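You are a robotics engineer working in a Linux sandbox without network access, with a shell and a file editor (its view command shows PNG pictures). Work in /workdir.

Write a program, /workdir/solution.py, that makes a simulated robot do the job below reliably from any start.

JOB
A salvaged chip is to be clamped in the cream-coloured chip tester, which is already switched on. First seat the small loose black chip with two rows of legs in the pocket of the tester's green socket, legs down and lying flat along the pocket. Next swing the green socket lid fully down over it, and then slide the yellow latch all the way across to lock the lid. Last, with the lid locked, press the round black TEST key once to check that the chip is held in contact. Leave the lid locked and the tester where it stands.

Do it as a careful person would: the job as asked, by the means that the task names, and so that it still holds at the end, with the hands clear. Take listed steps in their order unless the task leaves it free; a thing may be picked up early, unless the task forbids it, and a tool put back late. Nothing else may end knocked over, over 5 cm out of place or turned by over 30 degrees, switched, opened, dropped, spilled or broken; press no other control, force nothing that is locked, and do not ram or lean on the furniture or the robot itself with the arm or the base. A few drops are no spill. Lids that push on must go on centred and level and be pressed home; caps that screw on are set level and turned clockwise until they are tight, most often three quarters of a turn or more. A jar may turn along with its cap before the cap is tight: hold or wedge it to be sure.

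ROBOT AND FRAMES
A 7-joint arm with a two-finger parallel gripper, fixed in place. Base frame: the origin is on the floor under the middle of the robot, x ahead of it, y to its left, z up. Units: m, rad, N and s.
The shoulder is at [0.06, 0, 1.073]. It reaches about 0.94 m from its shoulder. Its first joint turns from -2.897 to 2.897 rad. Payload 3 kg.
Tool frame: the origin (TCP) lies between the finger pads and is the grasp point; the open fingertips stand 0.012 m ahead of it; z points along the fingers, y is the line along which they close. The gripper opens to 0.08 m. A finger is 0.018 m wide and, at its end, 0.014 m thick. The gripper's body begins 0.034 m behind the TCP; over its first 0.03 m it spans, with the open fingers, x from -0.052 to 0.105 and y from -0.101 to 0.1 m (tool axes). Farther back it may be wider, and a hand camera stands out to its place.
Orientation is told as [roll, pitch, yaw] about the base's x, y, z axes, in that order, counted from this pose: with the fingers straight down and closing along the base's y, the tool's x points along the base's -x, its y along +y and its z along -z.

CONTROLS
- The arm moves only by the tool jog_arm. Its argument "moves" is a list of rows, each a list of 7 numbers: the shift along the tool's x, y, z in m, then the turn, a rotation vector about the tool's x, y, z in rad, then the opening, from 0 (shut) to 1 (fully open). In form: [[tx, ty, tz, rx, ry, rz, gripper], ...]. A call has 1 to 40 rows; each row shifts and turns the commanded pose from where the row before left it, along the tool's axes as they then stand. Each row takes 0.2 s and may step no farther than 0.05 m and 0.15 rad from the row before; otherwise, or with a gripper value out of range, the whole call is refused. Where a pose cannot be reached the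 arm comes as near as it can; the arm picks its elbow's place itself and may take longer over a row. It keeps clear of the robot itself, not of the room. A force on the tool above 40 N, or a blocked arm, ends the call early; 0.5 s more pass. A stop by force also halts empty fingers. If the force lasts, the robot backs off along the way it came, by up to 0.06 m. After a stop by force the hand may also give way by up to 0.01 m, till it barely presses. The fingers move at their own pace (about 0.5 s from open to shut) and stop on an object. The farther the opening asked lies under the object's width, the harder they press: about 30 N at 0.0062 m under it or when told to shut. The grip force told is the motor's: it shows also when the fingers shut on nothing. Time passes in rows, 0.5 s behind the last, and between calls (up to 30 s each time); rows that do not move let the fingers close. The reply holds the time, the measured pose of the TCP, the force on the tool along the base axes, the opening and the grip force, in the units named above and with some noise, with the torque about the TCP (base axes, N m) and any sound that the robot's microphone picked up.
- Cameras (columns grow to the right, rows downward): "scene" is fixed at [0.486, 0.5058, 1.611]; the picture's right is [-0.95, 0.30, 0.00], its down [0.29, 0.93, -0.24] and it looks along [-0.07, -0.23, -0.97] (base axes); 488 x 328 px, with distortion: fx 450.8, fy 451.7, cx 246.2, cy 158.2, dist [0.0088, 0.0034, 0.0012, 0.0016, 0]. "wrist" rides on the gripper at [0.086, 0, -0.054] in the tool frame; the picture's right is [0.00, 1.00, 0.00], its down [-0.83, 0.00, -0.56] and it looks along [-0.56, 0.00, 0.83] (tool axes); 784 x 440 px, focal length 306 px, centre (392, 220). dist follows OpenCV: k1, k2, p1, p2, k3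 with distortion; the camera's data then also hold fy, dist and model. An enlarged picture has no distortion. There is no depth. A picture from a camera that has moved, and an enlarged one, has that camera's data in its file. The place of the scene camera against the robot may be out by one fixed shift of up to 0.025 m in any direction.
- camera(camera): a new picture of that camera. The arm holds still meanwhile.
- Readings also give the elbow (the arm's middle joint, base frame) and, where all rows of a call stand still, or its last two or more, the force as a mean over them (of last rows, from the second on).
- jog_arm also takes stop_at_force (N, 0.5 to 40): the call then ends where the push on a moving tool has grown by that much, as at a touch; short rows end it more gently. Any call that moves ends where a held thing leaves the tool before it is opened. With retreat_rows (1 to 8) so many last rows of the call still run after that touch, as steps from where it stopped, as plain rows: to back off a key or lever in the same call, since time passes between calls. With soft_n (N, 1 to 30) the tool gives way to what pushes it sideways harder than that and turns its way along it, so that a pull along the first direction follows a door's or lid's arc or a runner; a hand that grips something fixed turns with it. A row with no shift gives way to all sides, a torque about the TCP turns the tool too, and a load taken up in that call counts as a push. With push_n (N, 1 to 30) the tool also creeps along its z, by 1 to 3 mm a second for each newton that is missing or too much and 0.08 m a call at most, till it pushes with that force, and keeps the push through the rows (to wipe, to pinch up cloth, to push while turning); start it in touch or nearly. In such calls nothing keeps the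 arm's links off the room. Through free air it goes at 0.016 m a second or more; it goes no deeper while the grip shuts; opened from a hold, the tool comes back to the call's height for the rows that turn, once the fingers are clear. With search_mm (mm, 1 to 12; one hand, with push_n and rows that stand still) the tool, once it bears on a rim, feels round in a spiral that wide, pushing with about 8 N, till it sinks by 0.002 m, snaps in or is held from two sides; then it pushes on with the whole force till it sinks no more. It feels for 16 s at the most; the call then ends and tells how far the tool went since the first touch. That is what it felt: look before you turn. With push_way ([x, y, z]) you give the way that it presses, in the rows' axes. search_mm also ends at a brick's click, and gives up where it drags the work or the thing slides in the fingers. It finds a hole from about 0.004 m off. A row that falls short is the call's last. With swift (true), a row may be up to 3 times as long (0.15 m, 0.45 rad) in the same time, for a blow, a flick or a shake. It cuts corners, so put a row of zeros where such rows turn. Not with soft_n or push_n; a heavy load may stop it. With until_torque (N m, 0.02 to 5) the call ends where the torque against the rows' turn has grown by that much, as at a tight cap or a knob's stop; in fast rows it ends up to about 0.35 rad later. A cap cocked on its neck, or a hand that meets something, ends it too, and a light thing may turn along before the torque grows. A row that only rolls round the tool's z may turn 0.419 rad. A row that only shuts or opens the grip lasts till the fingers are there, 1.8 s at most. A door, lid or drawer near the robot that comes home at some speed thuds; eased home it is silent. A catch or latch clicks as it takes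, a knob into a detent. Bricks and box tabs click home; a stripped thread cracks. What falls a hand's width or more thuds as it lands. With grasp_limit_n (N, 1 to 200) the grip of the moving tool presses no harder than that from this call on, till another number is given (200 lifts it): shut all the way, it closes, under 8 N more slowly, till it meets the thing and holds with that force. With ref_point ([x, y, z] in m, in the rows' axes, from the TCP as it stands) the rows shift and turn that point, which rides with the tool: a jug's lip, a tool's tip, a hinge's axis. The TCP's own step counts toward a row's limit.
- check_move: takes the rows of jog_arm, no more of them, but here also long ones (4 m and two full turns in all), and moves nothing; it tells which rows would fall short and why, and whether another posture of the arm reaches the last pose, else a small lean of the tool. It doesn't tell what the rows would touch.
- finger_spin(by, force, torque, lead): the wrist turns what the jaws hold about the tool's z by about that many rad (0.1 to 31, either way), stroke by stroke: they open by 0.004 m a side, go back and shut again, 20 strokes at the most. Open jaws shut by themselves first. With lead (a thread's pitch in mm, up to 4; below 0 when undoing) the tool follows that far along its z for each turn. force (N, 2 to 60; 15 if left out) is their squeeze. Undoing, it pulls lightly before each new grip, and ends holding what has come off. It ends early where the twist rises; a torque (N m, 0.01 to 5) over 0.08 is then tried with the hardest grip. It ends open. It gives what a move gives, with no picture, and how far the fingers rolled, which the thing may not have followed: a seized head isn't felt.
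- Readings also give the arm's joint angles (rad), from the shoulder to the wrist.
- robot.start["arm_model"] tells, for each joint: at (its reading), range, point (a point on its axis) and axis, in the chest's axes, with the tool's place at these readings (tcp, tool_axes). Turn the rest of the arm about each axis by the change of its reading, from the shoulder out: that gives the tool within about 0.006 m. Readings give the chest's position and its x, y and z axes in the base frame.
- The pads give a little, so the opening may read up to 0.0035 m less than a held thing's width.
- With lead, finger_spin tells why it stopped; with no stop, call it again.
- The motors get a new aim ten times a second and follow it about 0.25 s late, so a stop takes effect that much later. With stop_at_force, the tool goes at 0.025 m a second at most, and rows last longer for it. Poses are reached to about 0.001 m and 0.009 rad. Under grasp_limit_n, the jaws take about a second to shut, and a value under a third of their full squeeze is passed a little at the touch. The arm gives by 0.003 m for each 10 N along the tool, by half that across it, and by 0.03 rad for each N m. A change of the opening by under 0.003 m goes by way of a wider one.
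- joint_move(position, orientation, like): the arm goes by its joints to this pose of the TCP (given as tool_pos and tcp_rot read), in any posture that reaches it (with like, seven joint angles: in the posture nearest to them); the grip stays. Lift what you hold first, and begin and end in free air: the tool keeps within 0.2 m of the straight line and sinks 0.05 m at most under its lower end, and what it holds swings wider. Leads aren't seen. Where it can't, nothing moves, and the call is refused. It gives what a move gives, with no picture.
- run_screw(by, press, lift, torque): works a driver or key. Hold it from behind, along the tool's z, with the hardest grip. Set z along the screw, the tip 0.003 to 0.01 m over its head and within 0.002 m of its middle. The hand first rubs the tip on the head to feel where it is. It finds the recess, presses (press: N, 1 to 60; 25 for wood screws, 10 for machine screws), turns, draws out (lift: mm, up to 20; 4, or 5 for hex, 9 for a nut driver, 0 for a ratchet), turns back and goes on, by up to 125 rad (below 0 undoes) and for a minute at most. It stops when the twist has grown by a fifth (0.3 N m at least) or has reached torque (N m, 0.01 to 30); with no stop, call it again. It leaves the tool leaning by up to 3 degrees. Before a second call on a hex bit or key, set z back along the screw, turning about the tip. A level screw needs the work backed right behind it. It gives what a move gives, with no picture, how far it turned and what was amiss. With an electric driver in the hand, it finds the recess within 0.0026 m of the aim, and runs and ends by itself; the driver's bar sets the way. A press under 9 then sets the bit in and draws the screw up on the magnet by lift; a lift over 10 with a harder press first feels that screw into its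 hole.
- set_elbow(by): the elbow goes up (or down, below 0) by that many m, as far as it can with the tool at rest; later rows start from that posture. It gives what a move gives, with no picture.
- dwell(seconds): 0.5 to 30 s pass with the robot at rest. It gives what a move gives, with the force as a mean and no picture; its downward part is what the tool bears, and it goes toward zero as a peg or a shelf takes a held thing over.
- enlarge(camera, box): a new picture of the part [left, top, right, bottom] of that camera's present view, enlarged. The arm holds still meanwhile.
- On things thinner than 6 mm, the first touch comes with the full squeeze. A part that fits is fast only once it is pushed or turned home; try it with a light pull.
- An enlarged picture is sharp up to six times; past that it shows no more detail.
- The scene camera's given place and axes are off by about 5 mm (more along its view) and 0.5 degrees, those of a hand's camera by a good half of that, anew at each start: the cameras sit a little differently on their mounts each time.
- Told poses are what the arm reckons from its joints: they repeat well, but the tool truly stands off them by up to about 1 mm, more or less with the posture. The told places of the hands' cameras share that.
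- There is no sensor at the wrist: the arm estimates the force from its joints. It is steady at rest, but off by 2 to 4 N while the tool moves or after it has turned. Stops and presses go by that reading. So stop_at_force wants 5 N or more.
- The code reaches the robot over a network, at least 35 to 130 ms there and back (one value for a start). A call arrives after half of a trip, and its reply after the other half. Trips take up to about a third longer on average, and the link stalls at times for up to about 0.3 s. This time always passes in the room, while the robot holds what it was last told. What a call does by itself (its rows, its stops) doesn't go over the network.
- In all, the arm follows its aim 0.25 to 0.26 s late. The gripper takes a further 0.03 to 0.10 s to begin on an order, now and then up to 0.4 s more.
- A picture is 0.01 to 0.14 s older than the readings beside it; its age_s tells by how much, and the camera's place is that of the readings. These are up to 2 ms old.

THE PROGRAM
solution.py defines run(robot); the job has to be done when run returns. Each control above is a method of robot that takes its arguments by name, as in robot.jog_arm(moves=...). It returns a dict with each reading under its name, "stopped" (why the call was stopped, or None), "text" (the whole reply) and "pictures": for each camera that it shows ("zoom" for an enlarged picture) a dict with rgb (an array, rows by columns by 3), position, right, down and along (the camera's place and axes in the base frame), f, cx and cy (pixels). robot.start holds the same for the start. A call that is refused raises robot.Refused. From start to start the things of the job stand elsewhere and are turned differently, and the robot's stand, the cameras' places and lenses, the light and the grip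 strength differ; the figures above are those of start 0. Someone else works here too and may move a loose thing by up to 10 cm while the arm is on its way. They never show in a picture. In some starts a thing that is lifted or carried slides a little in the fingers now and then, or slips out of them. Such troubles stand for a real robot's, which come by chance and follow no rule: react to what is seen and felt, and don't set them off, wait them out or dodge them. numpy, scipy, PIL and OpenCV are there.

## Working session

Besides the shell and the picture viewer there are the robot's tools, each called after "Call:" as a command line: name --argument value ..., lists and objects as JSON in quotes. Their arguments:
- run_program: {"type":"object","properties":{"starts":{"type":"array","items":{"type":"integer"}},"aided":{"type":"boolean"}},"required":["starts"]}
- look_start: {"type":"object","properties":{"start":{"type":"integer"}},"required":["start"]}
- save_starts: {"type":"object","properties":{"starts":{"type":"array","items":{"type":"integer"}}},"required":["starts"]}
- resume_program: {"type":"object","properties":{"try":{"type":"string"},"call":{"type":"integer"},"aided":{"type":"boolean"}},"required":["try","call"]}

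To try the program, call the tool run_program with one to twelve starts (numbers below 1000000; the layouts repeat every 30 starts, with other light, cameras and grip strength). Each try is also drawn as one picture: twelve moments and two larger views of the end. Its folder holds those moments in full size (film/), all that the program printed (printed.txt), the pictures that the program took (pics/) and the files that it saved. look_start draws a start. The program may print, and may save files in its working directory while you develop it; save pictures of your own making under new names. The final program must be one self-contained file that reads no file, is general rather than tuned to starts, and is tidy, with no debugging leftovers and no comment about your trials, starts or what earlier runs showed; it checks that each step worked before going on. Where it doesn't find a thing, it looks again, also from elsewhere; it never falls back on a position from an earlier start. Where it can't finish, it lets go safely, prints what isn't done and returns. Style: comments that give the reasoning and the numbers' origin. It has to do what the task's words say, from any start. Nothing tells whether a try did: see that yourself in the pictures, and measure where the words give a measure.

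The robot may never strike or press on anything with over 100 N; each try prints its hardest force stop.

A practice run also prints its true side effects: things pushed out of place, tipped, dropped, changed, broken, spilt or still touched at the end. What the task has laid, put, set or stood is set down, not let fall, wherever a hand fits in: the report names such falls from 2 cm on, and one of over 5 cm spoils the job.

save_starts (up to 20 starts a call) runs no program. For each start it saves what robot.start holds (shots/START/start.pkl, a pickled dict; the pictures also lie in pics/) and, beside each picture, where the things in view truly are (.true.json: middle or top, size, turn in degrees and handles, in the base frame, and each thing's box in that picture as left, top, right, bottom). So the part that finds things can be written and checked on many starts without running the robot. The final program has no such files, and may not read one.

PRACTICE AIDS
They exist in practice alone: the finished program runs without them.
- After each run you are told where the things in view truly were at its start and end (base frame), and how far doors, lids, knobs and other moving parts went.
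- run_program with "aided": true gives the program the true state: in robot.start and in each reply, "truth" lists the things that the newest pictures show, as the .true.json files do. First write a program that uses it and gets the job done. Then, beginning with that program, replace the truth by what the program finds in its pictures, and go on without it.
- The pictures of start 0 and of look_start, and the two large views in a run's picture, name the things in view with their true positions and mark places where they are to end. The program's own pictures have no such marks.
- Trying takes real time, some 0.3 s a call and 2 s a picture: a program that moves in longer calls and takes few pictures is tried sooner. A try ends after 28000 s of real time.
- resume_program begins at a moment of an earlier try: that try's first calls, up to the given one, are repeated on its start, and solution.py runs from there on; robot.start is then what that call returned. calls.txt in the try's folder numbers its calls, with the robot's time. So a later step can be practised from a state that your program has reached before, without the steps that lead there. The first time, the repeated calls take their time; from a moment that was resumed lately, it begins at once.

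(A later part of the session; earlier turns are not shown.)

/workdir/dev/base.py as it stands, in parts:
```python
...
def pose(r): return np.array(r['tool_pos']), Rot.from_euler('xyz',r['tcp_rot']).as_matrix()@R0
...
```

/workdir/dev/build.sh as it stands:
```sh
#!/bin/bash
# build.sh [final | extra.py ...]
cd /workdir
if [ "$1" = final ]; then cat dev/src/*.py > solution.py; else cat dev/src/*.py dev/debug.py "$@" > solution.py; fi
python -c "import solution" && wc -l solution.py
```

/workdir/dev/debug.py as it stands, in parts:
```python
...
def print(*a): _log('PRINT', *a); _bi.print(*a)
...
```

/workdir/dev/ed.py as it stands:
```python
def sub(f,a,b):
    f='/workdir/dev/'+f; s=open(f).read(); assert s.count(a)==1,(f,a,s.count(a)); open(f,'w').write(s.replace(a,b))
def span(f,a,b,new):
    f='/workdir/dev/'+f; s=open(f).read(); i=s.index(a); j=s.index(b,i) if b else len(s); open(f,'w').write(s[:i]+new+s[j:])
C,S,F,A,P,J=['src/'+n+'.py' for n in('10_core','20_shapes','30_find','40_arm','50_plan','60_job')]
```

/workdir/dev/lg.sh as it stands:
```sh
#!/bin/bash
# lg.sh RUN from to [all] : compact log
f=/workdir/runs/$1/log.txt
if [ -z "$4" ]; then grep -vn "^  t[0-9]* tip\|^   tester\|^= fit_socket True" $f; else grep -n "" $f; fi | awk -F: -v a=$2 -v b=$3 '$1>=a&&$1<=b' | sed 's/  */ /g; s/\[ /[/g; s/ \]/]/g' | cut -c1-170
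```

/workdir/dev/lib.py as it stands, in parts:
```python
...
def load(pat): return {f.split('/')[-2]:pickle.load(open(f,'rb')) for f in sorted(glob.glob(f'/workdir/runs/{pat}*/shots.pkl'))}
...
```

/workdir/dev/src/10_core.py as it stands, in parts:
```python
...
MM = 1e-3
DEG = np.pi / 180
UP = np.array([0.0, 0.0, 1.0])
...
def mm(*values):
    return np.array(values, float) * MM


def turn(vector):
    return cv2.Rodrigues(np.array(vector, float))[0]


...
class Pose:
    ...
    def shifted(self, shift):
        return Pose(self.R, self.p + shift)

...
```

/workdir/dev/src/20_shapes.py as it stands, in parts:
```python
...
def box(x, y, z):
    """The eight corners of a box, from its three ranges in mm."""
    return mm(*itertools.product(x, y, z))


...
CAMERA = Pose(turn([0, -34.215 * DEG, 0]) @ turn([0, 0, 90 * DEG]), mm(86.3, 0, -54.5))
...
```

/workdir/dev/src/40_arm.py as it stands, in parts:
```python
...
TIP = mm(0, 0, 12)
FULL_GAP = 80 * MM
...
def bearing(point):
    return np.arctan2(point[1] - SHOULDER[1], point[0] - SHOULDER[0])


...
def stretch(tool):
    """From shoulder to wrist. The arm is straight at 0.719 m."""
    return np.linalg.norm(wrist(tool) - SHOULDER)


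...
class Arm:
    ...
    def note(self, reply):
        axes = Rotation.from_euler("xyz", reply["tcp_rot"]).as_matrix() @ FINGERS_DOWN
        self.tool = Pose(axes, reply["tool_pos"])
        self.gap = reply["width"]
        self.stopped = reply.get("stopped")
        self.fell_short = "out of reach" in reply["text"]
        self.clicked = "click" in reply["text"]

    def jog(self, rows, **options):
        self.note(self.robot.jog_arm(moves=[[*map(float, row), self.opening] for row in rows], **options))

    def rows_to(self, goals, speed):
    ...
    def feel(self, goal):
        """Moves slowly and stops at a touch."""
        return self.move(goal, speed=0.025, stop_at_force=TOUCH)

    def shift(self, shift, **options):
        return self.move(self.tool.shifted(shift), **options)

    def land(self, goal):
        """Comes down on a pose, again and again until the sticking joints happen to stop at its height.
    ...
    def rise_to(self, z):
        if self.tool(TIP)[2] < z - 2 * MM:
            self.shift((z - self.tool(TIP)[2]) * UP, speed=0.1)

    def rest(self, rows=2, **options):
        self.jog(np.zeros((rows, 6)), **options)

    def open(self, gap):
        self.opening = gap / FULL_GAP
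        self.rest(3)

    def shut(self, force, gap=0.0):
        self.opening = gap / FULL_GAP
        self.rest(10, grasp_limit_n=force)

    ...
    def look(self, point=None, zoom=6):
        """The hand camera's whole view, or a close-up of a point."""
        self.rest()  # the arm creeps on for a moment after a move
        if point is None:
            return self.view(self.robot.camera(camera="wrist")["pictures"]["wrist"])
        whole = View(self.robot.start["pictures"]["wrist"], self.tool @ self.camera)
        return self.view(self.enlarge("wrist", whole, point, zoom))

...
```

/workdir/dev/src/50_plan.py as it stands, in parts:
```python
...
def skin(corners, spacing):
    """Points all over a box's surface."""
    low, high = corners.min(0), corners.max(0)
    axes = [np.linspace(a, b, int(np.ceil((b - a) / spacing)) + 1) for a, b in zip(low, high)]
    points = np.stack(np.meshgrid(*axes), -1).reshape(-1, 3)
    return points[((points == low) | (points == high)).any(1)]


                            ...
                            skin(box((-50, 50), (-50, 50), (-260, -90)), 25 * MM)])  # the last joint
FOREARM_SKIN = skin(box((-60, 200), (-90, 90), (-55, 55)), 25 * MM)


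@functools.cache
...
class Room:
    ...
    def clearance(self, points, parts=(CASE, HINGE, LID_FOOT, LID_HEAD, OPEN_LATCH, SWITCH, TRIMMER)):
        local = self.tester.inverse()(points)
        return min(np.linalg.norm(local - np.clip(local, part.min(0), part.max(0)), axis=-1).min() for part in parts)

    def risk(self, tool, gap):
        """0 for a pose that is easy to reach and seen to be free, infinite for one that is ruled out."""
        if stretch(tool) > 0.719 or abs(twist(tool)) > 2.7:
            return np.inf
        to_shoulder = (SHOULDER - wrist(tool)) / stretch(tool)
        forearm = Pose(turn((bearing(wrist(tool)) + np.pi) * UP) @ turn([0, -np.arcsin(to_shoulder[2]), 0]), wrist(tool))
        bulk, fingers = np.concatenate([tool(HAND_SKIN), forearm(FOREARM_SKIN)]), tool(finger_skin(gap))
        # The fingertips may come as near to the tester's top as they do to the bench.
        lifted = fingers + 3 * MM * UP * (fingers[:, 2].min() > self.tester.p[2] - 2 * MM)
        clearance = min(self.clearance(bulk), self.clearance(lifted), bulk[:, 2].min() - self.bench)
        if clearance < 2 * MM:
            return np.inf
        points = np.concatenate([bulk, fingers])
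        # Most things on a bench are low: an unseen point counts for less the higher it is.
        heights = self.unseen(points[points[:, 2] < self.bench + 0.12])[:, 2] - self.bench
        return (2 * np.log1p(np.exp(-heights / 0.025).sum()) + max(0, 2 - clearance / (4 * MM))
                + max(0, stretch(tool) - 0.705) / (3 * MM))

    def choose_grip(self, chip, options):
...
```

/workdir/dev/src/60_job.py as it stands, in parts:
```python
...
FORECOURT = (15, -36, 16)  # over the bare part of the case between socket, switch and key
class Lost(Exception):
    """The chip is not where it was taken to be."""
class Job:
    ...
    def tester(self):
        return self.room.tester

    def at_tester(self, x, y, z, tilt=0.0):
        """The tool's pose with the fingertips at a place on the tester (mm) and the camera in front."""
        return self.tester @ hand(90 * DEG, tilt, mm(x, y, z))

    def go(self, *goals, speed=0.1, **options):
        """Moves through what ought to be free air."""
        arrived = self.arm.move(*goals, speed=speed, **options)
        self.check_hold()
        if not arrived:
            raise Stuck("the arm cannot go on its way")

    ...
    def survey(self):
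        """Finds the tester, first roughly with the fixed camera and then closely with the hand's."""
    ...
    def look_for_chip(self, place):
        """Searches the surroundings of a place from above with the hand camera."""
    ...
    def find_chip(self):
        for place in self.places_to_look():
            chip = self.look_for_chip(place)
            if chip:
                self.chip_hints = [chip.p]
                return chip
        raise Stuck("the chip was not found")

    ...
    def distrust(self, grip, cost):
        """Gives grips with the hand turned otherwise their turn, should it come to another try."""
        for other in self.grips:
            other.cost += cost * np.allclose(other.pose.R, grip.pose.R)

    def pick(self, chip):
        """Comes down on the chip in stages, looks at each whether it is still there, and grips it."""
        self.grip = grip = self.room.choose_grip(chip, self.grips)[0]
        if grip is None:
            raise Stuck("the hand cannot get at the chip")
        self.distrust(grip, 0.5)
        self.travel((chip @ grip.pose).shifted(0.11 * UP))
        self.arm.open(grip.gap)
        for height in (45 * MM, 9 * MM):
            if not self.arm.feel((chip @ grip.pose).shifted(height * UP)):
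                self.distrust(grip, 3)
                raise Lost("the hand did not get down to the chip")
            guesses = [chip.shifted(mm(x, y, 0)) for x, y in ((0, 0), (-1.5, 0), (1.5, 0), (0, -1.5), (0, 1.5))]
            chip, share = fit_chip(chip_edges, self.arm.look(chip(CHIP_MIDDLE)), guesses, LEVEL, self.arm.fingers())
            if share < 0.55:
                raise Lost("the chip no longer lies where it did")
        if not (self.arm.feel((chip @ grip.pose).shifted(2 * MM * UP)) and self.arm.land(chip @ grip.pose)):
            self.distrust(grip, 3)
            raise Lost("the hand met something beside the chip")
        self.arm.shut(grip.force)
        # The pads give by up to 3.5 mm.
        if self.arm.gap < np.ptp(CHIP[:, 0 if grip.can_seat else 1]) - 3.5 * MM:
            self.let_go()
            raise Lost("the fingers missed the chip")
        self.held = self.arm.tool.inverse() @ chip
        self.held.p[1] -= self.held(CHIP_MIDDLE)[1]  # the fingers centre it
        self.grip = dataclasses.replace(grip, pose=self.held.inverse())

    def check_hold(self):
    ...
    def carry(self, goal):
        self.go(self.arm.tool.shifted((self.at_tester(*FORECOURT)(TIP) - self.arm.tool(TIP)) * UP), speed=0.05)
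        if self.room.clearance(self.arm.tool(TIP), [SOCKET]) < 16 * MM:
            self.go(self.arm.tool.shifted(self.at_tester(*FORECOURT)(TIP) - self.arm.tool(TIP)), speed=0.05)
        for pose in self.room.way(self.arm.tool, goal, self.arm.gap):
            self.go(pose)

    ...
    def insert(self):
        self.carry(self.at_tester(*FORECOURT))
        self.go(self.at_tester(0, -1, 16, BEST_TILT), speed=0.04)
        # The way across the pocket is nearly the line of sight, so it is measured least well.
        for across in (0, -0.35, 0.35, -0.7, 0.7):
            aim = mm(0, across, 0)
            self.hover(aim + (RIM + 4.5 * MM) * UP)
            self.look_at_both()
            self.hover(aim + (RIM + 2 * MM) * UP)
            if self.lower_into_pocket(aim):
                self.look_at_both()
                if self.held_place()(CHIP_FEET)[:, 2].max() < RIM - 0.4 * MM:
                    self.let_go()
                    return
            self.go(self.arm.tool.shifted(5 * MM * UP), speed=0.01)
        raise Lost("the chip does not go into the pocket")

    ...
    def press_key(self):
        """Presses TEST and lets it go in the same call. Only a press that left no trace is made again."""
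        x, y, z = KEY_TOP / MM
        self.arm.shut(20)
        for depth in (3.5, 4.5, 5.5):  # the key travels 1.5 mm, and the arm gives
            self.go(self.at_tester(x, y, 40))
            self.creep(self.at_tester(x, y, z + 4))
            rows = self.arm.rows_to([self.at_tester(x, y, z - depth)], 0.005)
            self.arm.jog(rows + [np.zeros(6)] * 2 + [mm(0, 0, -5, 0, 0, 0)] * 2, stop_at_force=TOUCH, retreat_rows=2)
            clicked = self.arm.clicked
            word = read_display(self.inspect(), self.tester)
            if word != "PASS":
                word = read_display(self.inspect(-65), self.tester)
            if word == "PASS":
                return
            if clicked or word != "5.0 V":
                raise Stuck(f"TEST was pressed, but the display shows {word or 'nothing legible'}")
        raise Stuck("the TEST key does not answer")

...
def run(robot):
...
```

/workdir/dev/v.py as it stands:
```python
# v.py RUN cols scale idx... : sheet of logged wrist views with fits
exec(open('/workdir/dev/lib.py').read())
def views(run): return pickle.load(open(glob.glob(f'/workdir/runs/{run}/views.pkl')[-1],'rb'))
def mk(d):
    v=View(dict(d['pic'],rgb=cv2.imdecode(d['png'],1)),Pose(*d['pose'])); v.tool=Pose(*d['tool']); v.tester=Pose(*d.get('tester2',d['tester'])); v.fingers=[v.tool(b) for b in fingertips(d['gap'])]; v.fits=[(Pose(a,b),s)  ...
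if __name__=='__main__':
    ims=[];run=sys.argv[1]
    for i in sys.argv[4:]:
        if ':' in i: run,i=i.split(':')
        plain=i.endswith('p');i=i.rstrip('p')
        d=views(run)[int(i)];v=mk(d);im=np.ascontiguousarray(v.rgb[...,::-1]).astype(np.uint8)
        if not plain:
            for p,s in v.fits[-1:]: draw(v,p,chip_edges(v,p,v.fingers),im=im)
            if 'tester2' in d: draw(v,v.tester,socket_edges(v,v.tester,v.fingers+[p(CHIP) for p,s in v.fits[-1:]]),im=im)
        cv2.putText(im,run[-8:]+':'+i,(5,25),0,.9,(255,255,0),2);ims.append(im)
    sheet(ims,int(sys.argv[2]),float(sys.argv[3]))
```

```bash
cd /workdir && python dev/v.py 017_start28 2 0.55 5 13; python - <<'EOF'
import glob,re,numpy as np
num=lambda s:np.array(re.findall(r'-?\d+\.?\d*',s),float)
o=[]
for f in sorted(glob.glob('/workdir/runs/01[5-7]*/log.txt')):
    L=open(f).read().splitlines()
    for i,l in enumerate(L):
        if l.startswith('> insert'):
            a,b=num(L[i-2].split('tip')[1])[2],num(L[i-1].split('tip')[1])[2]
            k=next(j for j in range(i,len(L)) if L[j].startswith('= look_at_both'))
            m=L[k+1]; t=num(m.split('tip')[1]); c=num(m.split(' chip ')[1])
            o.append(f'{b-a:.1f}/{t[2]-c[2]-6.5*abs(np.sin(np.radians(t[3]))):.1f}')
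print(' '.join(o))
EOF
```

```text
0.1/2.9 0.0/2.6 0.0/2.4 0.1/2.7 0.0/2.6 0.0/2.4 -0.1/2.4 -0.1/2.6 0.0/2.0 0.1/2.7 0.0/2.1 0.0/2.3 0.0/2.1 0.4/2.8 -0.3/2.4 0.0/2.2 0.2/2.1 0.4/2.7 0.1/2.5 -1.1/1.2 0.3/2.3 0.5/2.2 0.1/2.5 0.0/2.3
```

View /workdir/dev/m.png

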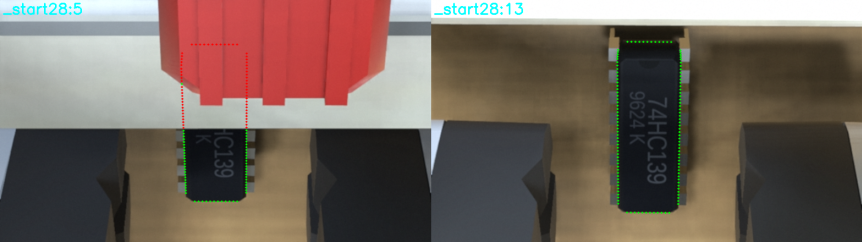

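```bash
cd /workdir && cat > /tmp/e.py <<'EOF'
exec(open('/workdir/dev/ed.py').read())
sub(P,"""FOREARM_SKIN = skin(box((-60, 200), (-90, 90), (-55, 55)), 25 * MM)
""","""FOREARM_SKIN = skin(box((-60, 200), (-90, 90), (-55, 55)), 25 * MM)
SIGHT = np.linspace(CAMERA.p, TIP + mm(25, 0, -12), 12)  # from the camera to the near end of a chip
""")
sub(P,"""                + max(0, stretch(tool) - 0.705) / (3 * MM))
""","""                + max(0, stretch(tool) - 0.705) / (3 * MM) + 4 * (self.clearance(tool(SIGHT)) == 0))
""")
span(J,"        if not (self.arm.feel((chip @ grip.pose).shifted(2 * MM * UP))","        # The pads give by",'''        goal = chip @ grip.pose
        if not (self.arm.feel(goal.shifted(2 * MM * UP)) and self.arm.land(goal)):
            self.distrust(grip, 3)
            raise Lost("the hand met something beside the chip")
        self.arm.shut(grip.force)
        if grip.can_seat and abs(self.arm.tool.p[2] - goal.p[2]) > 0.6 * MM:  # shutting can shake a joint loose
            self.arm.open(grip.gap)
            self.arm.land(goal)
            self.arm.shut(grip.force)
''')
sub(J,"""        # The way across the pocket is nearly the line of sight, so it is measured least well.
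        for across in (0, -0.35, 0.35, -0.7, 0.7):
""","""        # The way across the pocket is nearly the line of sight, so it is measured least well:
        # blur makes the chip look larger, and so about 0.35 mm nearer, than it is.
        for across in (-0.35, -0.7, 0, -1.05, 0.35):
""")
sub(J,"for depth in (3.5, 4.5, 5.5):","for depth in (3, 4, 5):")
sub(J,"self.at_tester(x, y, z - depth)], 0.005)","self.at_tester(x, y, z - depth)], 0.002)")
EOF
python /tmp/e.py; dev/lg.sh 017_start55 28 60 | grep -v VIEW
cat > dev/x_drop.py <<'EOF'

def _run(robot):
    """experiment: let the chip go from carrying height a few times and keep pictures of how it lands"""
    job = Job(robot); job.survey()
    for k in range(4):
        try:
            job.pick(job.find_chip())
            job.arm.rise_to(job.tester.p[2] + 16 * MM)
            a = job.arm; here = a.tool(TIP)
            d = -turn(bearing(here) * UP) @ mm(10, 0, 0)
            rows = a.rows_to([a.tool.shifted(d)], 0.02)
            a.opening += 0.04; a.jog(rows); job.held = None; a.rest(5)
            place = np.r_[here[:2], job.room.bench]
            a.open(FULL_GAP); a.rise_to(job.room.bench + .1); a.look(place, 4); print('drop', k, 'view', len(_V) - 1)
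            job.chip_hints = [place]
            if not job.look_for_chip(place): print('not found'); break
        except Lost as e: print(e)
EOF
dev/build.sh dev/x_drop.py
```

```text
28:= look_for_chip [-358.28 17.23 -34. 0. 0. 21.79]
29:> pick
30:GRIP (Grip ends=True seat=False tilt=45 tip=[26.77 3.54 5.8] cost=9.6, 15.11) [-358.28 17.23 -34. 0. 0. 21.79] 0.7175
37:= fit_chip ([-358.28 17.23 -34. 0. 0. 21.79], 0)
38:PRINT Once more: the chip no longer lies where it did.
39:> look_for_chip
48:= fit_chip ([-355.46 -60.78 -37.63 0.04 0.07 -160.92], 0.9593)
49:= look_for_chip [-353.07 -61.63 -34. 0. 0. 19.08]
50:> pick
51:GRIP (Grip ends=True seat=False tilt=-21 tip=[-0.9 1.55 3.53] cost=6.8, 7.452) [-353.07 -61.63 -34. 0. 0. 19.08] 0.7065
58:= fit_chip ([-353.04 -61.94 -34.41 -0.02 -0.04 19.14], 0.9605)
1375 solution.py
```

Call:
run_program --starts '[29,8,21]'

```text
start 29: the program ran to its end; ended at 187 s after 151 calls; force stops 0; side effects: none; picture: runs/018_start29/film.png
truly, at the start (base frame, m): logic chip middle [0.543, 0.615, 0.743], turned -58.0 degrees; test socket top [0.545, 0.4, 0.774], turned -90.0 degrees; test socket lid middle [0.567, 0.4, 0.806], turned to 100.0 degrees (shut 0.0, open 100.0); test socket latch middle [0.526, 0.433, 0.785], slid to 0.0 (shut 0.007, open 0.0); test key middle [0.488, 0.365, 0.776], slid to -0.0 (shut 0.0, open 0.002); chip tester switch middle [0.485, 0.425, 0.779], slid to 0.01 (shut 0.0, open 0.01)
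truly, at the end (base frame, m): logic chip middle [0.517, 0.584, 0.743], turned -59.0 degrees; test socket top [0.545, 0.4, 0.774], turned -90.0 degrees; test socket lid middle [0.567, 0.4, 0.806], turned to 100.0 degrees (shut 0.0, open 100.0); test socket latch middle [0.526, 0.433, 0.785], slid to 0.0 (shut 0.007, open 0.0); test key middle [0.488, 0.365, 0.776], slid to -0.0 (shut 0.0, open 0.002); chip tester switch middle [0.485, 0.425, 0.779], slid to 0.01 (shut 0.0, open 0.01); chip tester middle [0.54, 0.4, 0.763], turned -90.0 degrees; spare circuit board middle [0.69, 0.695, 0.761], turned -90.0 degrees; supply trimmer middle [0.546, 0.356, 0.777], turned to 120.0 degrees (shut 0.0, open 240.0); green pump nozzle middle [0.679, 0.782, 0.75], turned -3.0 degrees; solder dispenser middle [0.611, 0.845, 0.746], turned -90.0 degrees; yellow pocket screwdriver middle [0.647, 0.834, 0.746], turned 2.0 degrees; perfboard middle [0.824, 0.6, 0.741], turned -90.0 degrees; green desoldering pump middle [0.684, 0.872, 0.75], turned -3.0 degrees; dusty filter middle [0.878, 0.57, 0.848], turned -90.0 degrees; small blue board middle [0.824, 0.465, 0.742], turned -84.0 degrees
truly, parts that move: test socket lid turns from 0 (shut) to 100 (open) degrees: 100 at the start, 100 to 100 on the way, 100 at the end; test socket latch slides from 7 (shut) to 0 (open) mm: 0 at the start, 0 to 0 on the way, 0 at the end; test key slides from 0 (shut) to 2 (open) mm: -0 at the start, -0 to -0 on the way, -0 at the end; chip tester switch slides from 0 (shut) to 10 (open) mm: 10 at the start, 10 to 10 on the way, 10 at the end; supply trimmer turns from 0 (shut) to 240 (open) degrees: 120 at the start, 120 to 120 on the way, 120 at the end; hot plate dial turns from 0 (shut) to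 180 (open) degrees: 0 at the start, 0 to 0 on the way, 0 at the end; fume fan switch slides from 0 (shut) to 10 (open) mm: 0 at the start, 0 to 0 on the way, 0 at the end
drop 0 view 6
drop 1 view 13
drop 2 view 20
drop 3 view 27

start 8: the program ran to its end; ended at 167 s after 133 calls; force stops 0; side effects: none; picture: runs/018_start8/film.png
truly, at the start (base frame, m): logic chip middle [0.532, 0.675, 0.743], turned 103.0 degrees; test socket top [0.595, 0.35, 0.774], turned -90.0 degrees; test socket lid middle [0.617, 0.35, 0.806], turned to 100.0 degrees (shut 0.0, open 100.0); test socket latch middle [0.576, 0.383, 0.785], slid to 0.0 (shut 0.007, open 0.0); test key middle [0.538, 0.315, 0.776], slid to -0.0 (shut 0.0, open 0.002)
truly, at the end (base frame, m): logic chip middle [0.582, 0.611, 0.743], turned 104.0 degrees; test socket top [0.595, 0.35, 0.774], turned -90.0 degrees; test socket lid middle [0.617, 0.35, 0.806], turned to 100.0 degrees (shut 0.0, open 100.0); test socket latch middle [0.576, 0.383, 0.785], slid to 0.0 (shut 0.007, open 0.0); test key middle [0.538, 0.315, 0.776], slid to -0.0 (shut 0.0, open 0.002); spare circuit board middle [0.74, 0.645, 0.761], turned -90.0 degrees; solder dispenser middle [0.661, 0.795, 0.746], turned -90.0 degrees; green pump nozzle middle [0.729, 0.732, 0.75], turned -3.0 degrees; yellow pocket screwdriver middle [0.697, 0.784, 0.746], turned 2.0 degrees; green desoldering pump middle [0.734, 0.822, 0.75], turned -3.0 degrees; chip tester switch middle [0.535, 0.375, 0.779], slid to 0.01 (shut 0.0, open 0.01); chip tester middle [0.59, 0.35, 0.763], turned -90.0 degrees; green pump plunger middle [0.738, 0.885, 0.753], slid to -0.0 (shut 0.0, open 0.026); iron stand middle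 [0.88, 0.72, 0.779], turned -90.0 degrees; perfboard middle [0.874, 0.55, 0.741], turned -90.0 degrees; red soldering iron middle [0.88, 0.728, 0.801], turned 0.0 degrees
truly, parts that move: test socket lid turns from 0 (shut) to 100 (open) degrees: 100 at the start, 100 to 100 on the way, 100 at the end; test socket latch slides from 7 (shut) to 0 (open) mm: 0 at the start, 0 to 0 on the way, 0 at the end; test key slides from 0 (shut) to 2 (open) mm: -0 at the start, -0 to -0 on the way, -0 at the end; chip tester switch slides from 0 (shut) to 10 (open) mm: 10 at the start, 10 to 10 on the way, 10 at the end; fume fan switch slides from 0 (shut) to 10 (open) mm: 0 at the start, 0 to 0 on the way, 0 at the end; supply trimmer turns from 0 (shut) to 240 (open) degrees: 120 at the start, 120 to 120 on the way, 120 at the end; green pump plunger slides from 0 (shut) to 26 (open) mm: -0 at the start, -0 to -0 on the way, -0 at the end; green pump release button slides from 0 (shut) to 2 (open) mm: -0 at the start, -0 to -0 on the way, -0 at the end
drop 0 view 6
drop 1 view 13
drop 2 view 20
the chip no longer lies where it did

start 21: the program ran to its end; ended at 188 s after 154 calls; force stops 0; side effects: none; picture: runs/018_start21/film.png
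truly, at the start (base frame, m): logic chip middle [0.741, 0.478, 0.743], turned -23.0 degrees; test socket top [0.545, 0.35, 0.774], turned -90.0 degrees; test socket lid middle [0.567, 0.35, 0.806], turned to 100.0 degrees (shut 0.0, open 100.0); test socket latch middle [0.526, 0.383, 0.785], slid to 0.0 (shut 0.007, open 0.0); test key middle [0.488, 0.315, 0.776], slid to -0.0 (shut 0.0, open 0.002); black test lead middle [0.695, 0.017, 0.747]; red test lead middle [0.694, -0.068, 0.747]; supply trimmer middle [0.546, 0.306, 0.777], turned to 120.0 degrees (shut 0.0, open 240.0); used perfboard middle [0.64, -0.2, 0.741], turned -90.0 degrees; chip tester switch middle [0.485, 0.375, 0.779], slid to 0.01 (shut 0.0, open 0.01)
truly, at the end (base frame, m): logic chip middle [0.707, 0.454, 0.743], turned -22.0 degrees; test socket top [0.545, 0.35, 0.774], turned -90.0 degrees; test socket lid middle [0.567, 0.35, 0.806], turned to 100.0 degrees (shut 0.0, open 100.0); test socket latch middle [0.526, 0.383, 0.785], slid to 0.0 (shut 0.007, open 0.0); test key middle [0.488, 0.315, 0.776], slid to -0.0 (shut 0.0, open 0.002); chip tester middle [0.54, 0.35, 0.763], turned -90.0 degrees; chip tester switch middle [0.485, 0.375, 0.779], slid to 0.01 (shut 0.0, open 0.01); small blue board middle [0.824, 0.415, 0.742], turned -84.0 degrees; dusty filter middle [0.878, 0.52, 0.848], turned -90.0 degrees; fume fan switch middle [0.855, 0.49, 0.759], slid to 0.0 (shut 0.0, open 0.01); perfboard middle [0.824, 0.55, 0.741], turned -90.0 degrees; hot plate dial middle [0.807, 0.25, 0.771], turned to 0.0 degrees (shut 0.0, open 180.0); spare circuit board middle [0.69, 0.645, 0.761], turned -90.0 degrees; fume fan middle [0.9, 0.52, 0.821], turned -90.0 degrees; hot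 plate middle [0.88, 0.29, 0.781], turned -90.0 degrees; hot plate cord middle [0.961, 0.402, 0.75]
truly, parts that move: test socket lid turns from 0 (shut) to 100 (open) degrees: 100 at the start, 100 to 100 on the way, 100 at the end; test socket latch slides from 7 (shut) to 0 (open) mm: 0 at the start, 0 to 0 on the way, 0 at the end; test key slides from 0 (shut) to 2 (open) mm: -0 at the start, -0 to -0 on the way, -0 at the end; supply trimmer turns from 0 (shut) to 240 (open) degrees: 120 at the start, 120 to 120 on the way, 120 at the end; chip tester switch slides from 0 (shut) to 10 (open) mm: 10 at the start, 10 to 10 on the way, 10 at the end; hot plate dial turns from 0 (shut) to 180 (open) degrees: 0 at the start, 0 to 0 on the way, 0 at the end; fume fan switch slides from 0 (shut) to 10 (open) mm: 0 at the start, 0 to 0 on the way, 0 at the end
drop 0 view 6
drop 1 view 13
drop 2 view 20
drop 3 view 27
```

```bash
cd /workdir
cat > dev/mkx.py <<'EOF'
# mkx.py start:x,y,z[,tilt] ... : experiment build that lets the chip go once at a place on the tester (fingertip mm), then recovers; stops after seating
import sys,pickle,subprocess
T=[]
for a in sys.argv[1:]:
    n,p=a.split(':'); T.append((pickle.load(open(f'/workdir/shots/{n}/start.pkl','rb'))['tool_pos'],[float(x) for x in p.split(',')]))
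open('/workdir/dev/x_gen.py','w').write(f'''
_T={T}
_ins=Job.insert
def _insert(s):
    if getattr(s,'dropped',0): return _ins(s)
    s.dropped=1
    p=min(_T,key=lambda e:np.linalg.norm(np.subtract(e[0],s.robot.start['tool_pos'])))[1]
    s.carry(s.at_tester(*FORECOURT))
    tilt=np.arcsin(s.grip.pose.R[2,0])+(p[3]*DEG if len(p)>3 else 0)
    s.go(s.at_tester(p[0],p[1],max(16,p[2]),tilt),s.at_tester(*p[:3],tilt),speed=.04)
    s.arm.open(24*MM); s.arm.shift(10*MM*UP); s.arm.shut(18); print('let go at',p)
    s.check_hold()
Job.insert=_insert
Job.shut_lid=Job.lock_latch=Job.press_key=lambda s:None
''')
subprocess.run(['/workdir/dev/build.sh','dev/x_gen.py'])
EOF
python dev/mkx.py 29:0,2.5,11 0:3,0,11 11:15,-36,16 13:20,-81,16 24:20,-90,16 22:8,-13,16
```

```text
1372 solution.py
```

Call:
run_program --starts '[29,0,11,13,24,22]'

```text
start 29: the program ran to its end; ended at 266 s after 181 calls; force stops 0; side effects: none; picture: runs/019_start29/film.png
truly, at the start (base frame, m): logic chip middle [0.543, 0.615, 0.743], turned -58.0 degrees; test socket top [0.545, 0.4, 0.774], turned -90.0 degrees; test socket lid middle [0.567, 0.4, 0.806], turned to 100.0 degrees (shut 0.0, open 100.0); test socket latch middle [0.526, 0.433, 0.785], slid to 0.0 (shut 0.007, open 0.0); test key middle [0.488, 0.365, 0.776], slid to -0.0 (shut 0.0, open 0.002); chip tester switch middle [0.485, 0.425, 0.779], slid to 0.01 (shut 0.0, open 0.01)
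truly, at the end (base frame, m): logic chip middle [0.52, 0.275, 0.743], turned -90.0 degrees; test socket top [0.544, 0.428, 0.774], turned -86.0 degrees; test socket lid middle [0.566, 0.429, 0.806], turned to 100.0 degrees (shut 0.0, open 100.0); test socket latch middle [0.523, 0.452, 0.785], slid to 0.007 (shut 0.007, open 0.0); test key middle [0.489, 0.389, 0.776], slid to -0.0 (shut 0.0, open 0.002); supply trimmer middle [0.548, 0.384, 0.777], turned to 120.0 degrees (shut 0.0, open 240.0); chip tester middle [0.539, 0.427, 0.763], turned -86.0 degrees; chip tester switch middle [0.482, 0.449, 0.779], slid to 0.01 (shut 0.0, open 0.01); black test lead middle [0.695, 0.067, 0.747]; hot plate dial middle [0.807, 0.3, 0.771], turned to 0.0 degrees (shut 0.0, open 180.0); black probe middle [0.819, 0.099, 0.747], turned -90.0 degrees; red test lead middle [0.694, -0.018, 0.747]; hot plate middle [0.88, 0.34, 0.781], turned -90.0 degrees; small blue board middle [0.824, 0.465, 0.742], turned -84.0 degrees; wash dish middle [0.92, 0.175, 0.763], turned -90.0 degrees
truly, parts that move: test socket lid turns from 0 (shut) to 100 (open) degrees: 100 at the start, 99.9 to 100 on the way, 100 at the end; test socket latch slides from 7 (shut) to 0 (open) mm: 0 at the start, 0 to 7 on the way, 7 at the end; test key slides from 0 (shut) to 2 (open) mm: -0 at the start, -0 to -0 on the way, -0 at the end; chip tester switch slides from 0 (shut) to 10 (open) mm: 10 at the start, 10 to 10 on the way, 10 at the end; supply trimmer turns from 0 (shut) to 240 (open) degrees: 120 at the start, 120 to 120 on the way, 120 at the end; hot plate dial turns from 0 (shut) to 180 (open) degrees: 0 at the start, 0 to 0 on the way, 0 at the end; fume fan switch slides from 0 (shut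) to 10 (open) mm: 0 at the start, 0 to 0 on the way, 0 at the end
Done: find the tester.
let go at [0.0, 2.5, 11.0]
Once more: the chip has slipped out of the fingers.
Once more: the chip does not sit right in the fingers.
Once more: the chip has slipped out of the fingers.
Stopped: the socket is not where it was. Not done: seat the chip, shut the lid, lock the latch, check the contact with TEST.

start 0: the program ran to its end; ended at 412 s after 285 calls; force stops 0; side effects: none; picture: runs/019_start0/film.png
truly, at the start (base frame, m): logic chip middle [0.505, 0.471, 0.743], turned -68.0 degrees; test socket top [0.645, 0.4, 0.774], turned -90.0 degrees; test socket lid middle [0.667, 0.4, 0.806], turned to 100.0 degrees (shut 0.0, open 100.0); test socket latch middle [0.626, 0.433, 0.785], slid to 0.0 (shut 0.007, open 0.0); test key middle [0.588, 0.365, 0.776], slid to -0.0 (shut 0.0, open 0.002)
truly, at the end (base frame, m): logic chip middle [0.644, 0.431, 0.777], turned -83.0 degrees; test socket top [0.644, 0.431, 0.774], turned -83.0 degrees; test socket lid middle [0.666, 0.434, 0.806], turned to 100.0 degrees (shut 0.0, open 100.0); test socket latch middle [0.622, 0.455, 0.785], slid to 0.007 (shut 0.007, open 0.0); test key middle [0.591, 0.39, 0.776], slid to -0.0 (shut 0.0, open 0.002); black test lead middle [0.795, 0.068, 0.747]; black probe middle [0.919, 0.1, 0.747], turned -90.0 degrees; red test lead middle [0.794, -0.018, 0.747]; multimeter dial middle [0.972, 0.025, 0.783], turned to 0.0 degrees (shut 0.0, open 120.0); multimeter middle [0.979, 0.025, 0.762], turned -90.0 degrees; red probe middle [0.919, -0.05, 0.747], turned -90.0 degrees; hot plate dial middle [0.906, 0.3, 0.771], turned to 0.0 degrees (shut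 0.0, open 180.0); wash dish middle [1.02, 0.175, 0.763], turned -90.0 degrees; 1 amp fuse middle [0.83, -0.14, 0.747], turned -90.0 degrees; hot plate middle [0.98, 0.34, 0.781], turned -90.0 degrees; used perfboard middle [0.74, -0.15, 0.741], turned -90.0 degrees
truly, parts that move: test socket lid turns from 0 (shut) to 100 (open) degrees: 100 at the start, 100 to 100 on the way, 100 at the end; test socket latch slides from 7 (shut) to 0 (open) mm: 0 at the start, 0 to 7 on the way, 7 at the end; test key slides from 0 (shut) to 2 (open) mm: -0 at the start, -0 to -0 on the way, -0 at the end; supply trimmer turns from 0 (shut) to 240 (open) degrees: 120 at the start, 120 to 120 on the way, 120 at the end; chip tester switch slides from 0 (shut) to 10 (open) mm: 10 at the start, 10 to 10 on the way, 10 at the end; hot plate dial turns from 0 (shut) to 180 (open) degrees: 0 at the start, 0 to 0 on the way, 0 at the end; fume fan switch slides from 0 (shut) to 10 (open) mm: 0 at the start, 0 to 0 on the way, 0 at the end; multimeter dial turns from 0 (shut) to 120 (open) degrees: 0 at the start, 0 to 0 on the way, 0 at the end
Done: find the tester.
let go at [3.0, 0.0, 11.0]
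Once more: the chip has slipped out of the fingers.
Once more: the chip has slipped out of the fingers.
Once more: the chip no longer lies where it did.
Once more: the chip no longer lies where it did.
Once more: the chip no longer lies where it did.
Once more: the chip no longer lies where it did.
Once more: the chip no longer lies where it did.
Once more: the chip no longer lies where it did.
Once more: the chip no longer lies where it did.
Once more: the chip no longer lies where it did.
Once more: the chip no longer lies where it did.
Once more: the chip no longer lies where it did.
Once more: the chip no longer lies where it did.
Stopped: the chip could not be seated. Not done: seat the chip, shut the lid, lock the latch, check the contact with TEST.

start 11: the program ran to its end; ended at 119 s after 92 calls; force stops 0; side effects: none; picture: runs/019_start11/film.png
truly, at the start (base frame, m): logic chip middle [0.644, 0.492, 0.743], turned 100.0 degrees; test socket top [0.595, 0.35, 0.774], turned -90.0 degrees; test socket lid middle [0.617, 0.35, 0.806], turned to 100.0 degrees (shut 0.0, open 100.0); test socket latch middle [0.576, 0.383, 0.785], slid to 0.0 (shut 0.007, open 0.0); test key middle [0.538, 0.315, 0.776], slid to -0.0 (shut 0.0, open 0.002); chip tester switch middle [0.535, 0.375, 0.779], slid to 0.01 (shut 0.0, open 0.01); supply trimmer middle [0.596, 0.306, 0.777], turned to 120.0 degrees (shut 0.0, open 240.0); chip tester middle [0.59, 0.35, 0.763], turned -90.0 degrees
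truly, at the end (base frame, m): logic chip middle [0.595, 0.351, 0.777], turned -90.0 degrees; test socket top [0.595, 0.35, 0.774], turned -90.0 degrees; test socket lid middle [0.617, 0.35, 0.806], turned to 100.0 degrees (shut 0.0, open 100.0); test socket latch middle [0.576, 0.383, 0.785], slid to 0.0 (shut 0.007, open 0.0); test key middle [0.538, 0.315, 0.776], slid to -0.0 (shut 0.0, open 0.002); supply trimmer middle [0.596, 0.306, 0.777], turned to 120.0 degrees (shut 0.0, open 240.0); chip tester switch middle [0.535, 0.375, 0.779], slid to 0.01 (shut 0.0, open 0.01); chip tester middle [0.59, 0.35, 0.763], turned -90.0 degrees; hot plate dial middle [0.856, 0.25, 0.771], turned to 0.0 degrees (shut 0.0, open 180.0); small blue board middle [0.874, 0.415, 0.742], turned -84.0 degrees; spare circuit board middle [0.74, 0.645, 0.761], turned -90.0 degrees; hot plate middle [0.93, 0.29, 0.781], turned -90.0 degrees; fume fan switch middle [0.905, 0.49, 0.759], slid to 0.0 (shut 0.0, open 0.01); dusty filter middle [0.928, 0.52, 0.848], turned -90.0 degrees; perfboard middle [0.874, 0.55, 0.741], turned -90.0 degrees; black test lead middle [0.745, 0.018, 0.747]
truly, parts that move: test socket lid turns from 0 (shut) to 100 (open) degrees: 100 at the start, 100 to 100 on the way, 100 at the end; test socket latch slides from 7 (shut) to 0 (open) mm: 0 at the start, 0 to 0 on the way, 0 at the end; test key slides from 0 (shut) to 2 (open) mm: -0 at the start, -0 to -0 on the way, -0 at the end; chip tester switch slides from 0 (shut) to 10 (open) mm: 10 at the start, 10 to 10 on the way, 10 at the end; supply trimmer turns from 0 (shut) to 240 (open) degrees: 120 at the start, 120 to 120 on the way, 120 at the end; hot plate dial turns from 0 (shut) to 180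 (open) degrees: 0 at the start, 0 to 0 on the way, 0 at the end; fume fan switch slides from 0 (shut) to 10 (open) mm: 0 at the start, 0 to 0 on the way, 0 at the end
Done: find the tester.
let go at [15.0, -36.0, 16.0]
Once more: the chip has slipped out of the fingers.
Done: seat the chip.
Done: shut the lid.
Done: lock the latch.
Done: check the contact with TEST.

start 13: the program ran to its end; ended at 206 s after 158 calls; force stops 0; side effects: none; picture: runs/019_start13/film.png
truly, at the start (base frame, m): logic chip middle [0.659, 0.425, 0.743], turned 125.0 degrees; test socket top [0.545, 0.4, 0.774], turned -90.0 degrees; test socket lid middle [0.567, 0.4, 0.806], turned to 100.0 degrees (shut 0.0, open 100.0); test socket latch middle [0.526, 0.433, 0.785], slid to 0.0 (shut 0.007, open 0.0); test key middle [0.488, 0.365, 0.776], slid to -0.0 (shut 0.0, open 0.002); supply trimmer middle [0.546, 0.356, 0.777], turned to 120.0 degrees (shut 0.0, open 240.0); chip tester switch middle [0.485, 0.425, 0.779], slid to 0.01 (shut 0.0, open 0.01); chip tester middle [0.54, 0.4, 0.763], turned -90.0 degrees
truly, at the end (base frame, m): logic chip middle [0.545, 0.4, 0.777], turned -90.0 degrees; test socket top [0.545, 0.4, 0.774], turned -90.0 degrees; test socket lid middle [0.567, 0.4, 0.806], turned to 100.0 degrees (shut 0.0, open 100.0); test socket latch middle [0.526, 0.433, 0.785], slid to 0.0 (shut 0.007, open 0.0); test key middle [0.488, 0.365, 0.776], slid to -0.0 (shut 0.0, open 0.002); supply trimmer middle [0.546, 0.356, 0.777], turned to 120.0 degrees (shut 0.0, open 240.0); chip tester switch middle [0.485, 0.425, 0.779], slid to 0.01 (shut 0.0, open 0.01); chip tester middle [0.54, 0.4, 0.763], turned -90.0 degrees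; hot plate dial middle [0.807, 0.3, 0.771], turned to 0.0 degrees (shut 0.0, open 180.0); small blue board middle [0.824, 0.465, 0.742], turned -84.0 degrees; spare circuit board middle [0.69, 0.695, 0.761], turned -90.0 degrees; hot plate middle [0.88, 0.34, 0.781], turned -90.0 degrees; fume fan switch middle [0.855, 0.54, 0.759], slid to 0.0 (shut 0.0, open 0.01); dusty filter middle [0.878, 0.57, 0.848], turned -90.0 degrees; perfboard middle [0.824, 0.6, 0.741], turned -90.0 degrees; black test lead middle [0.695, 0.067, 0.747]
truly, parts that move: test socket lid turns from 0 (shut) to 100 (open) degrees: 100 at the start, 100 to 100 on the way, 100 at the end; test socket latch slides from 7 (shut) to 0 (open) mm: 0 at the start, 0 to 0 on the way, 0 at the end; test key slides from 0 (shut) to 2 (open) mm: -0 at the start, -0 to -0 on the way, -0 at the end; supply trimmer turns from 0 (shut) to 240 (open) degrees: 120 at the start, 120 to 120 on the way, 120 at the end; chip tester switch slides from 0 (shut) to 10 (open) mm: 10 at the start, 10 to 10 on the way, 10 at the end; hot plate dial turns from 0 (shut) to 180 (open) degrees: 0 at the start, 0 to 0 on the way, 0 at the end; fume fan switch slides from 0 (shut) to 10 (open) mm: 0 at the start, 0 to 0 on the way, 0 at the end; multimeter dial turns from 0 (shut) to 120 (open) degrees: 0 at the start, 0 to 0 on the way, 0 at the end
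Done: find the tester.
let go at [20.0, -81.0, 16.0]
Once more: the chip has slipped out of the fingers.
Once more: the chip no longer lies where it did.
Once more: the chip has turned in the fingers.
Done: seat the chip.
Done: shut the lid.
Done: lock the latch.
Done: check the contact with TEST.

start 24: the program ran to its end; ended at 167 s after 126 calls; force stops 0; side effects: none; picture: runs/019_start24/film.png
truly, at the start (base frame, m): logic chip middle [0.743, 0.347, 0.743], turned 102.0 degrees; test socket top [0.595, 0.3, 0.774], turned -90.0 degrees; test socket lid middle [0.617, 0.3, 0.806], turned to 100.0 degrees (shut 0.0, open 100.0); test socket latch middle [0.576, 0.333, 0.785], slid to 0.0 (shut 0.007, open 0.0); test key middle [0.538, 0.265, 0.776], slid to -0.0 (shut 0.0, open 0.002); supply trimmer middle [0.596, 0.256, 0.777], turned to 120.0 degrees (shut 0.0, open 240.0); chip tester switch middle [0.535, 0.325, 0.779], slid to 0.01 (shut 0.0, open 0.01); chip tester middle [0.59, 0.3, 0.763], turned -90.0 degrees
truly, at the end (base frame, m): logic chip middle [0.595, 0.3, 0.777], turned -90.0 degrees; test socket top [0.595, 0.3, 0.774], turned -90.0 degrees; test socket lid middle [0.617, 0.3, 0.806], turned to 100.0 degrees (shut 0.0, open 100.0); test socket latch middle [0.576, 0.333, 0.785], slid to 0.0 (shut 0.007, open 0.0); test key middle [0.538, 0.265, 0.776], slid to -0.0 (shut 0.0, open 0.002); supply trimmer middle [0.596, 0.256, 0.777], turned to 120.0 degrees (shut 0.0, open 240.0); chip tester switch middle [0.535, 0.325, 0.779], slid to 0.01 (shut 0.0, open 0.01); chip tester middle [0.59, 0.3, 0.763], turned -90.0 degrees; hot plate dial middle [0.856, 0.2, 0.771], turned to 0.0 degrees (shut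 0.0, open 180.0); small blue board middle [0.874, 0.365, 0.742], turned -84.0 degrees; spare circuit board middle [0.74, 0.595, 0.761], turned -90.0 degrees; hot plate middle [0.93, 0.24, 0.781], turned -90.0 degrees; fume fan switch middle [0.905, 0.44, 0.759], slid to 0.0 (shut 0.0, open 0.01); dusty filter middle [0.928, 0.47, 0.848], turned -90.0 degrees; perfboard middle [0.874, 0.5, 0.741], turned -90.0 degrees; black test lead middle [0.745, -0.032, 0.747]
truly, parts that move: test socket lid turns from 0 (shut) to 100 (open) degrees: 100 at the start, 100 to 100 on the way, 100 at the end; test socket latch slides from 7 (shut) to 0 (open) mm: 0 at the start, 0 to 0 on the way, 0 at the end; test key slides from 0 (shut) to 2 (open) mm: -0 at the start, -0 to -0 on the way, -0 at the end; supply trimmer turns from 0 (shut) to 240 (open) degrees: 120 at the start, 120 to 120 on the way, 120 at the end; chip tester switch slides from 0 (shut) to 10 (open) mm: 10 at the start, 10 to 10 on the way, 10 at the end; hot plate dial turns from 0 (shut) to 180 (open) degrees: 0 at the start, 0 to 0 on the way, 0 at the end; fume fan switch slides from 0 (shut) to 10 (open) mm: 0 at the start, 0 to 0 on the way, 0 at the end
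Done: find the tester.
let go at [20.0, -90.0, 16.0]
Once more: the chip has slipped out of the fingers.
Done: seat the chip.
Done: shut the lid.
Done: lock the latch.
Done: check the contact with TEST.

start 22: the program ran to its end; ended at 298 s after 223 calls; force stops 0; side effects: none; picture: runs/019_start22/film.png
truly, at the start (base frame, m): logic chip middle [0.504, 0.425, 0.743], turned 43.0 degrees; test socket top [0.645, 0.4, 0.774], turned -90.0 degrees; test socket lid middle [0.667, 0.4, 0.806], turned to 100.0 degrees (shut 0.0, open 100.0); test socket latch middle [0.626, 0.433, 0.785], slid to 0.0 (shut 0.007, open 0.0); test key middle [0.588, 0.365, 0.776], slid to -0.0 (shut 0.0, open 0.002); used perfboard middle [0.74, -0.15, 0.741], turned -90.0 degrees; red test lead middle [0.794, -0.018, 0.747]
truly, at the end (base frame, m): logic chip middle [0.645, 0.402, 0.777], turned -91.0 degrees; test socket top [0.645, 0.402, 0.774], turned -90.0 degrees; test socket lid middle [0.667, 0.401, 0.806], turned to 100.0 degrees (shut 0.0, open 100.0); test socket latch middle [0.626, 0.435, 0.785], slid to 0.0 (shut 0.007, open 0.0); test key middle [0.588, 0.367, 0.776], slid to -0.0 (shut 0.0, open 0.002); chip tester switch middle [0.585, 0.427, 0.779], slid to 0.01 (shut 0.0, open 0.01); supply trimmer middle [0.646, 0.358, 0.777], turned to 120.0 degrees (shut 0.0, open 240.0); chip tester middle [0.64, 0.402, 0.763], turned -90.0 degrees; hot plate dial middle [0.907, 0.3, 0.771], turned to 0.0 degrees (shut 0.0, open 180.0); small blue board middle [0.924, 0.465, 0.742], turned -84.0 degrees; spare circuit board middle [0.79, 0.695, 0.761], turned -90.0 degrees; hot plate middle [0.98, 0.34, 0.781], turned -90.0 degrees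; fume fan switch middle [0.955, 0.54, 0.759], slid to 0.0 (shut 0.0, open 0.01); dusty filter middle [0.978, 0.57, 0.848], turned -90.0 degrees; perfboard middle [0.924, 0.6, 0.741], turned -90.0 degrees; black test lead middle [0.795, 0.067, 0.747]
truly, parts that move: test socket lid turns from 0 (shut) to 100 (open) degrees: 100 at the start, 100 to 100 on the way, 100 at the end; test socket latch slides from 7 (shut) to 0 (open) mm: 0 at the start, 0 to 0 on the way, 0 at the end; test key slides from 0 (shut) to 2 (open) mm: -0 at the start, -0 to -0 on the way, -0 at the end; supply trimmer turns from 0 (shut) to 240 (open) degrees: 120 at the start, 120 to 120 on the way, 120 at the end; chip tester switch slides from 0 (shut) to 10 (open) mm: 10 at the start, 10 to 10 on the way, 10 at the end; hot plate dial turns from 0 (shut) to 180 (open) degrees: 0 at the start, 0 to 0 on the way, 0 at the end; fume fan switch slides from 0 (shut) to 10 (open) mm: 0 at the start, 0 to 0 on the way, 0 at the end
Done: find the tester.
Once more: the chip no longer lies where it did.
let go at [8.0, -13.0, 16.0]
Once more: the chip has slipped out of the fingers.
Once more: the chip has turned in the fingers.
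Done: seat the chip.
Done: shut the lid.
Done: lock the latch.
Done: check the contact with TEST.
```

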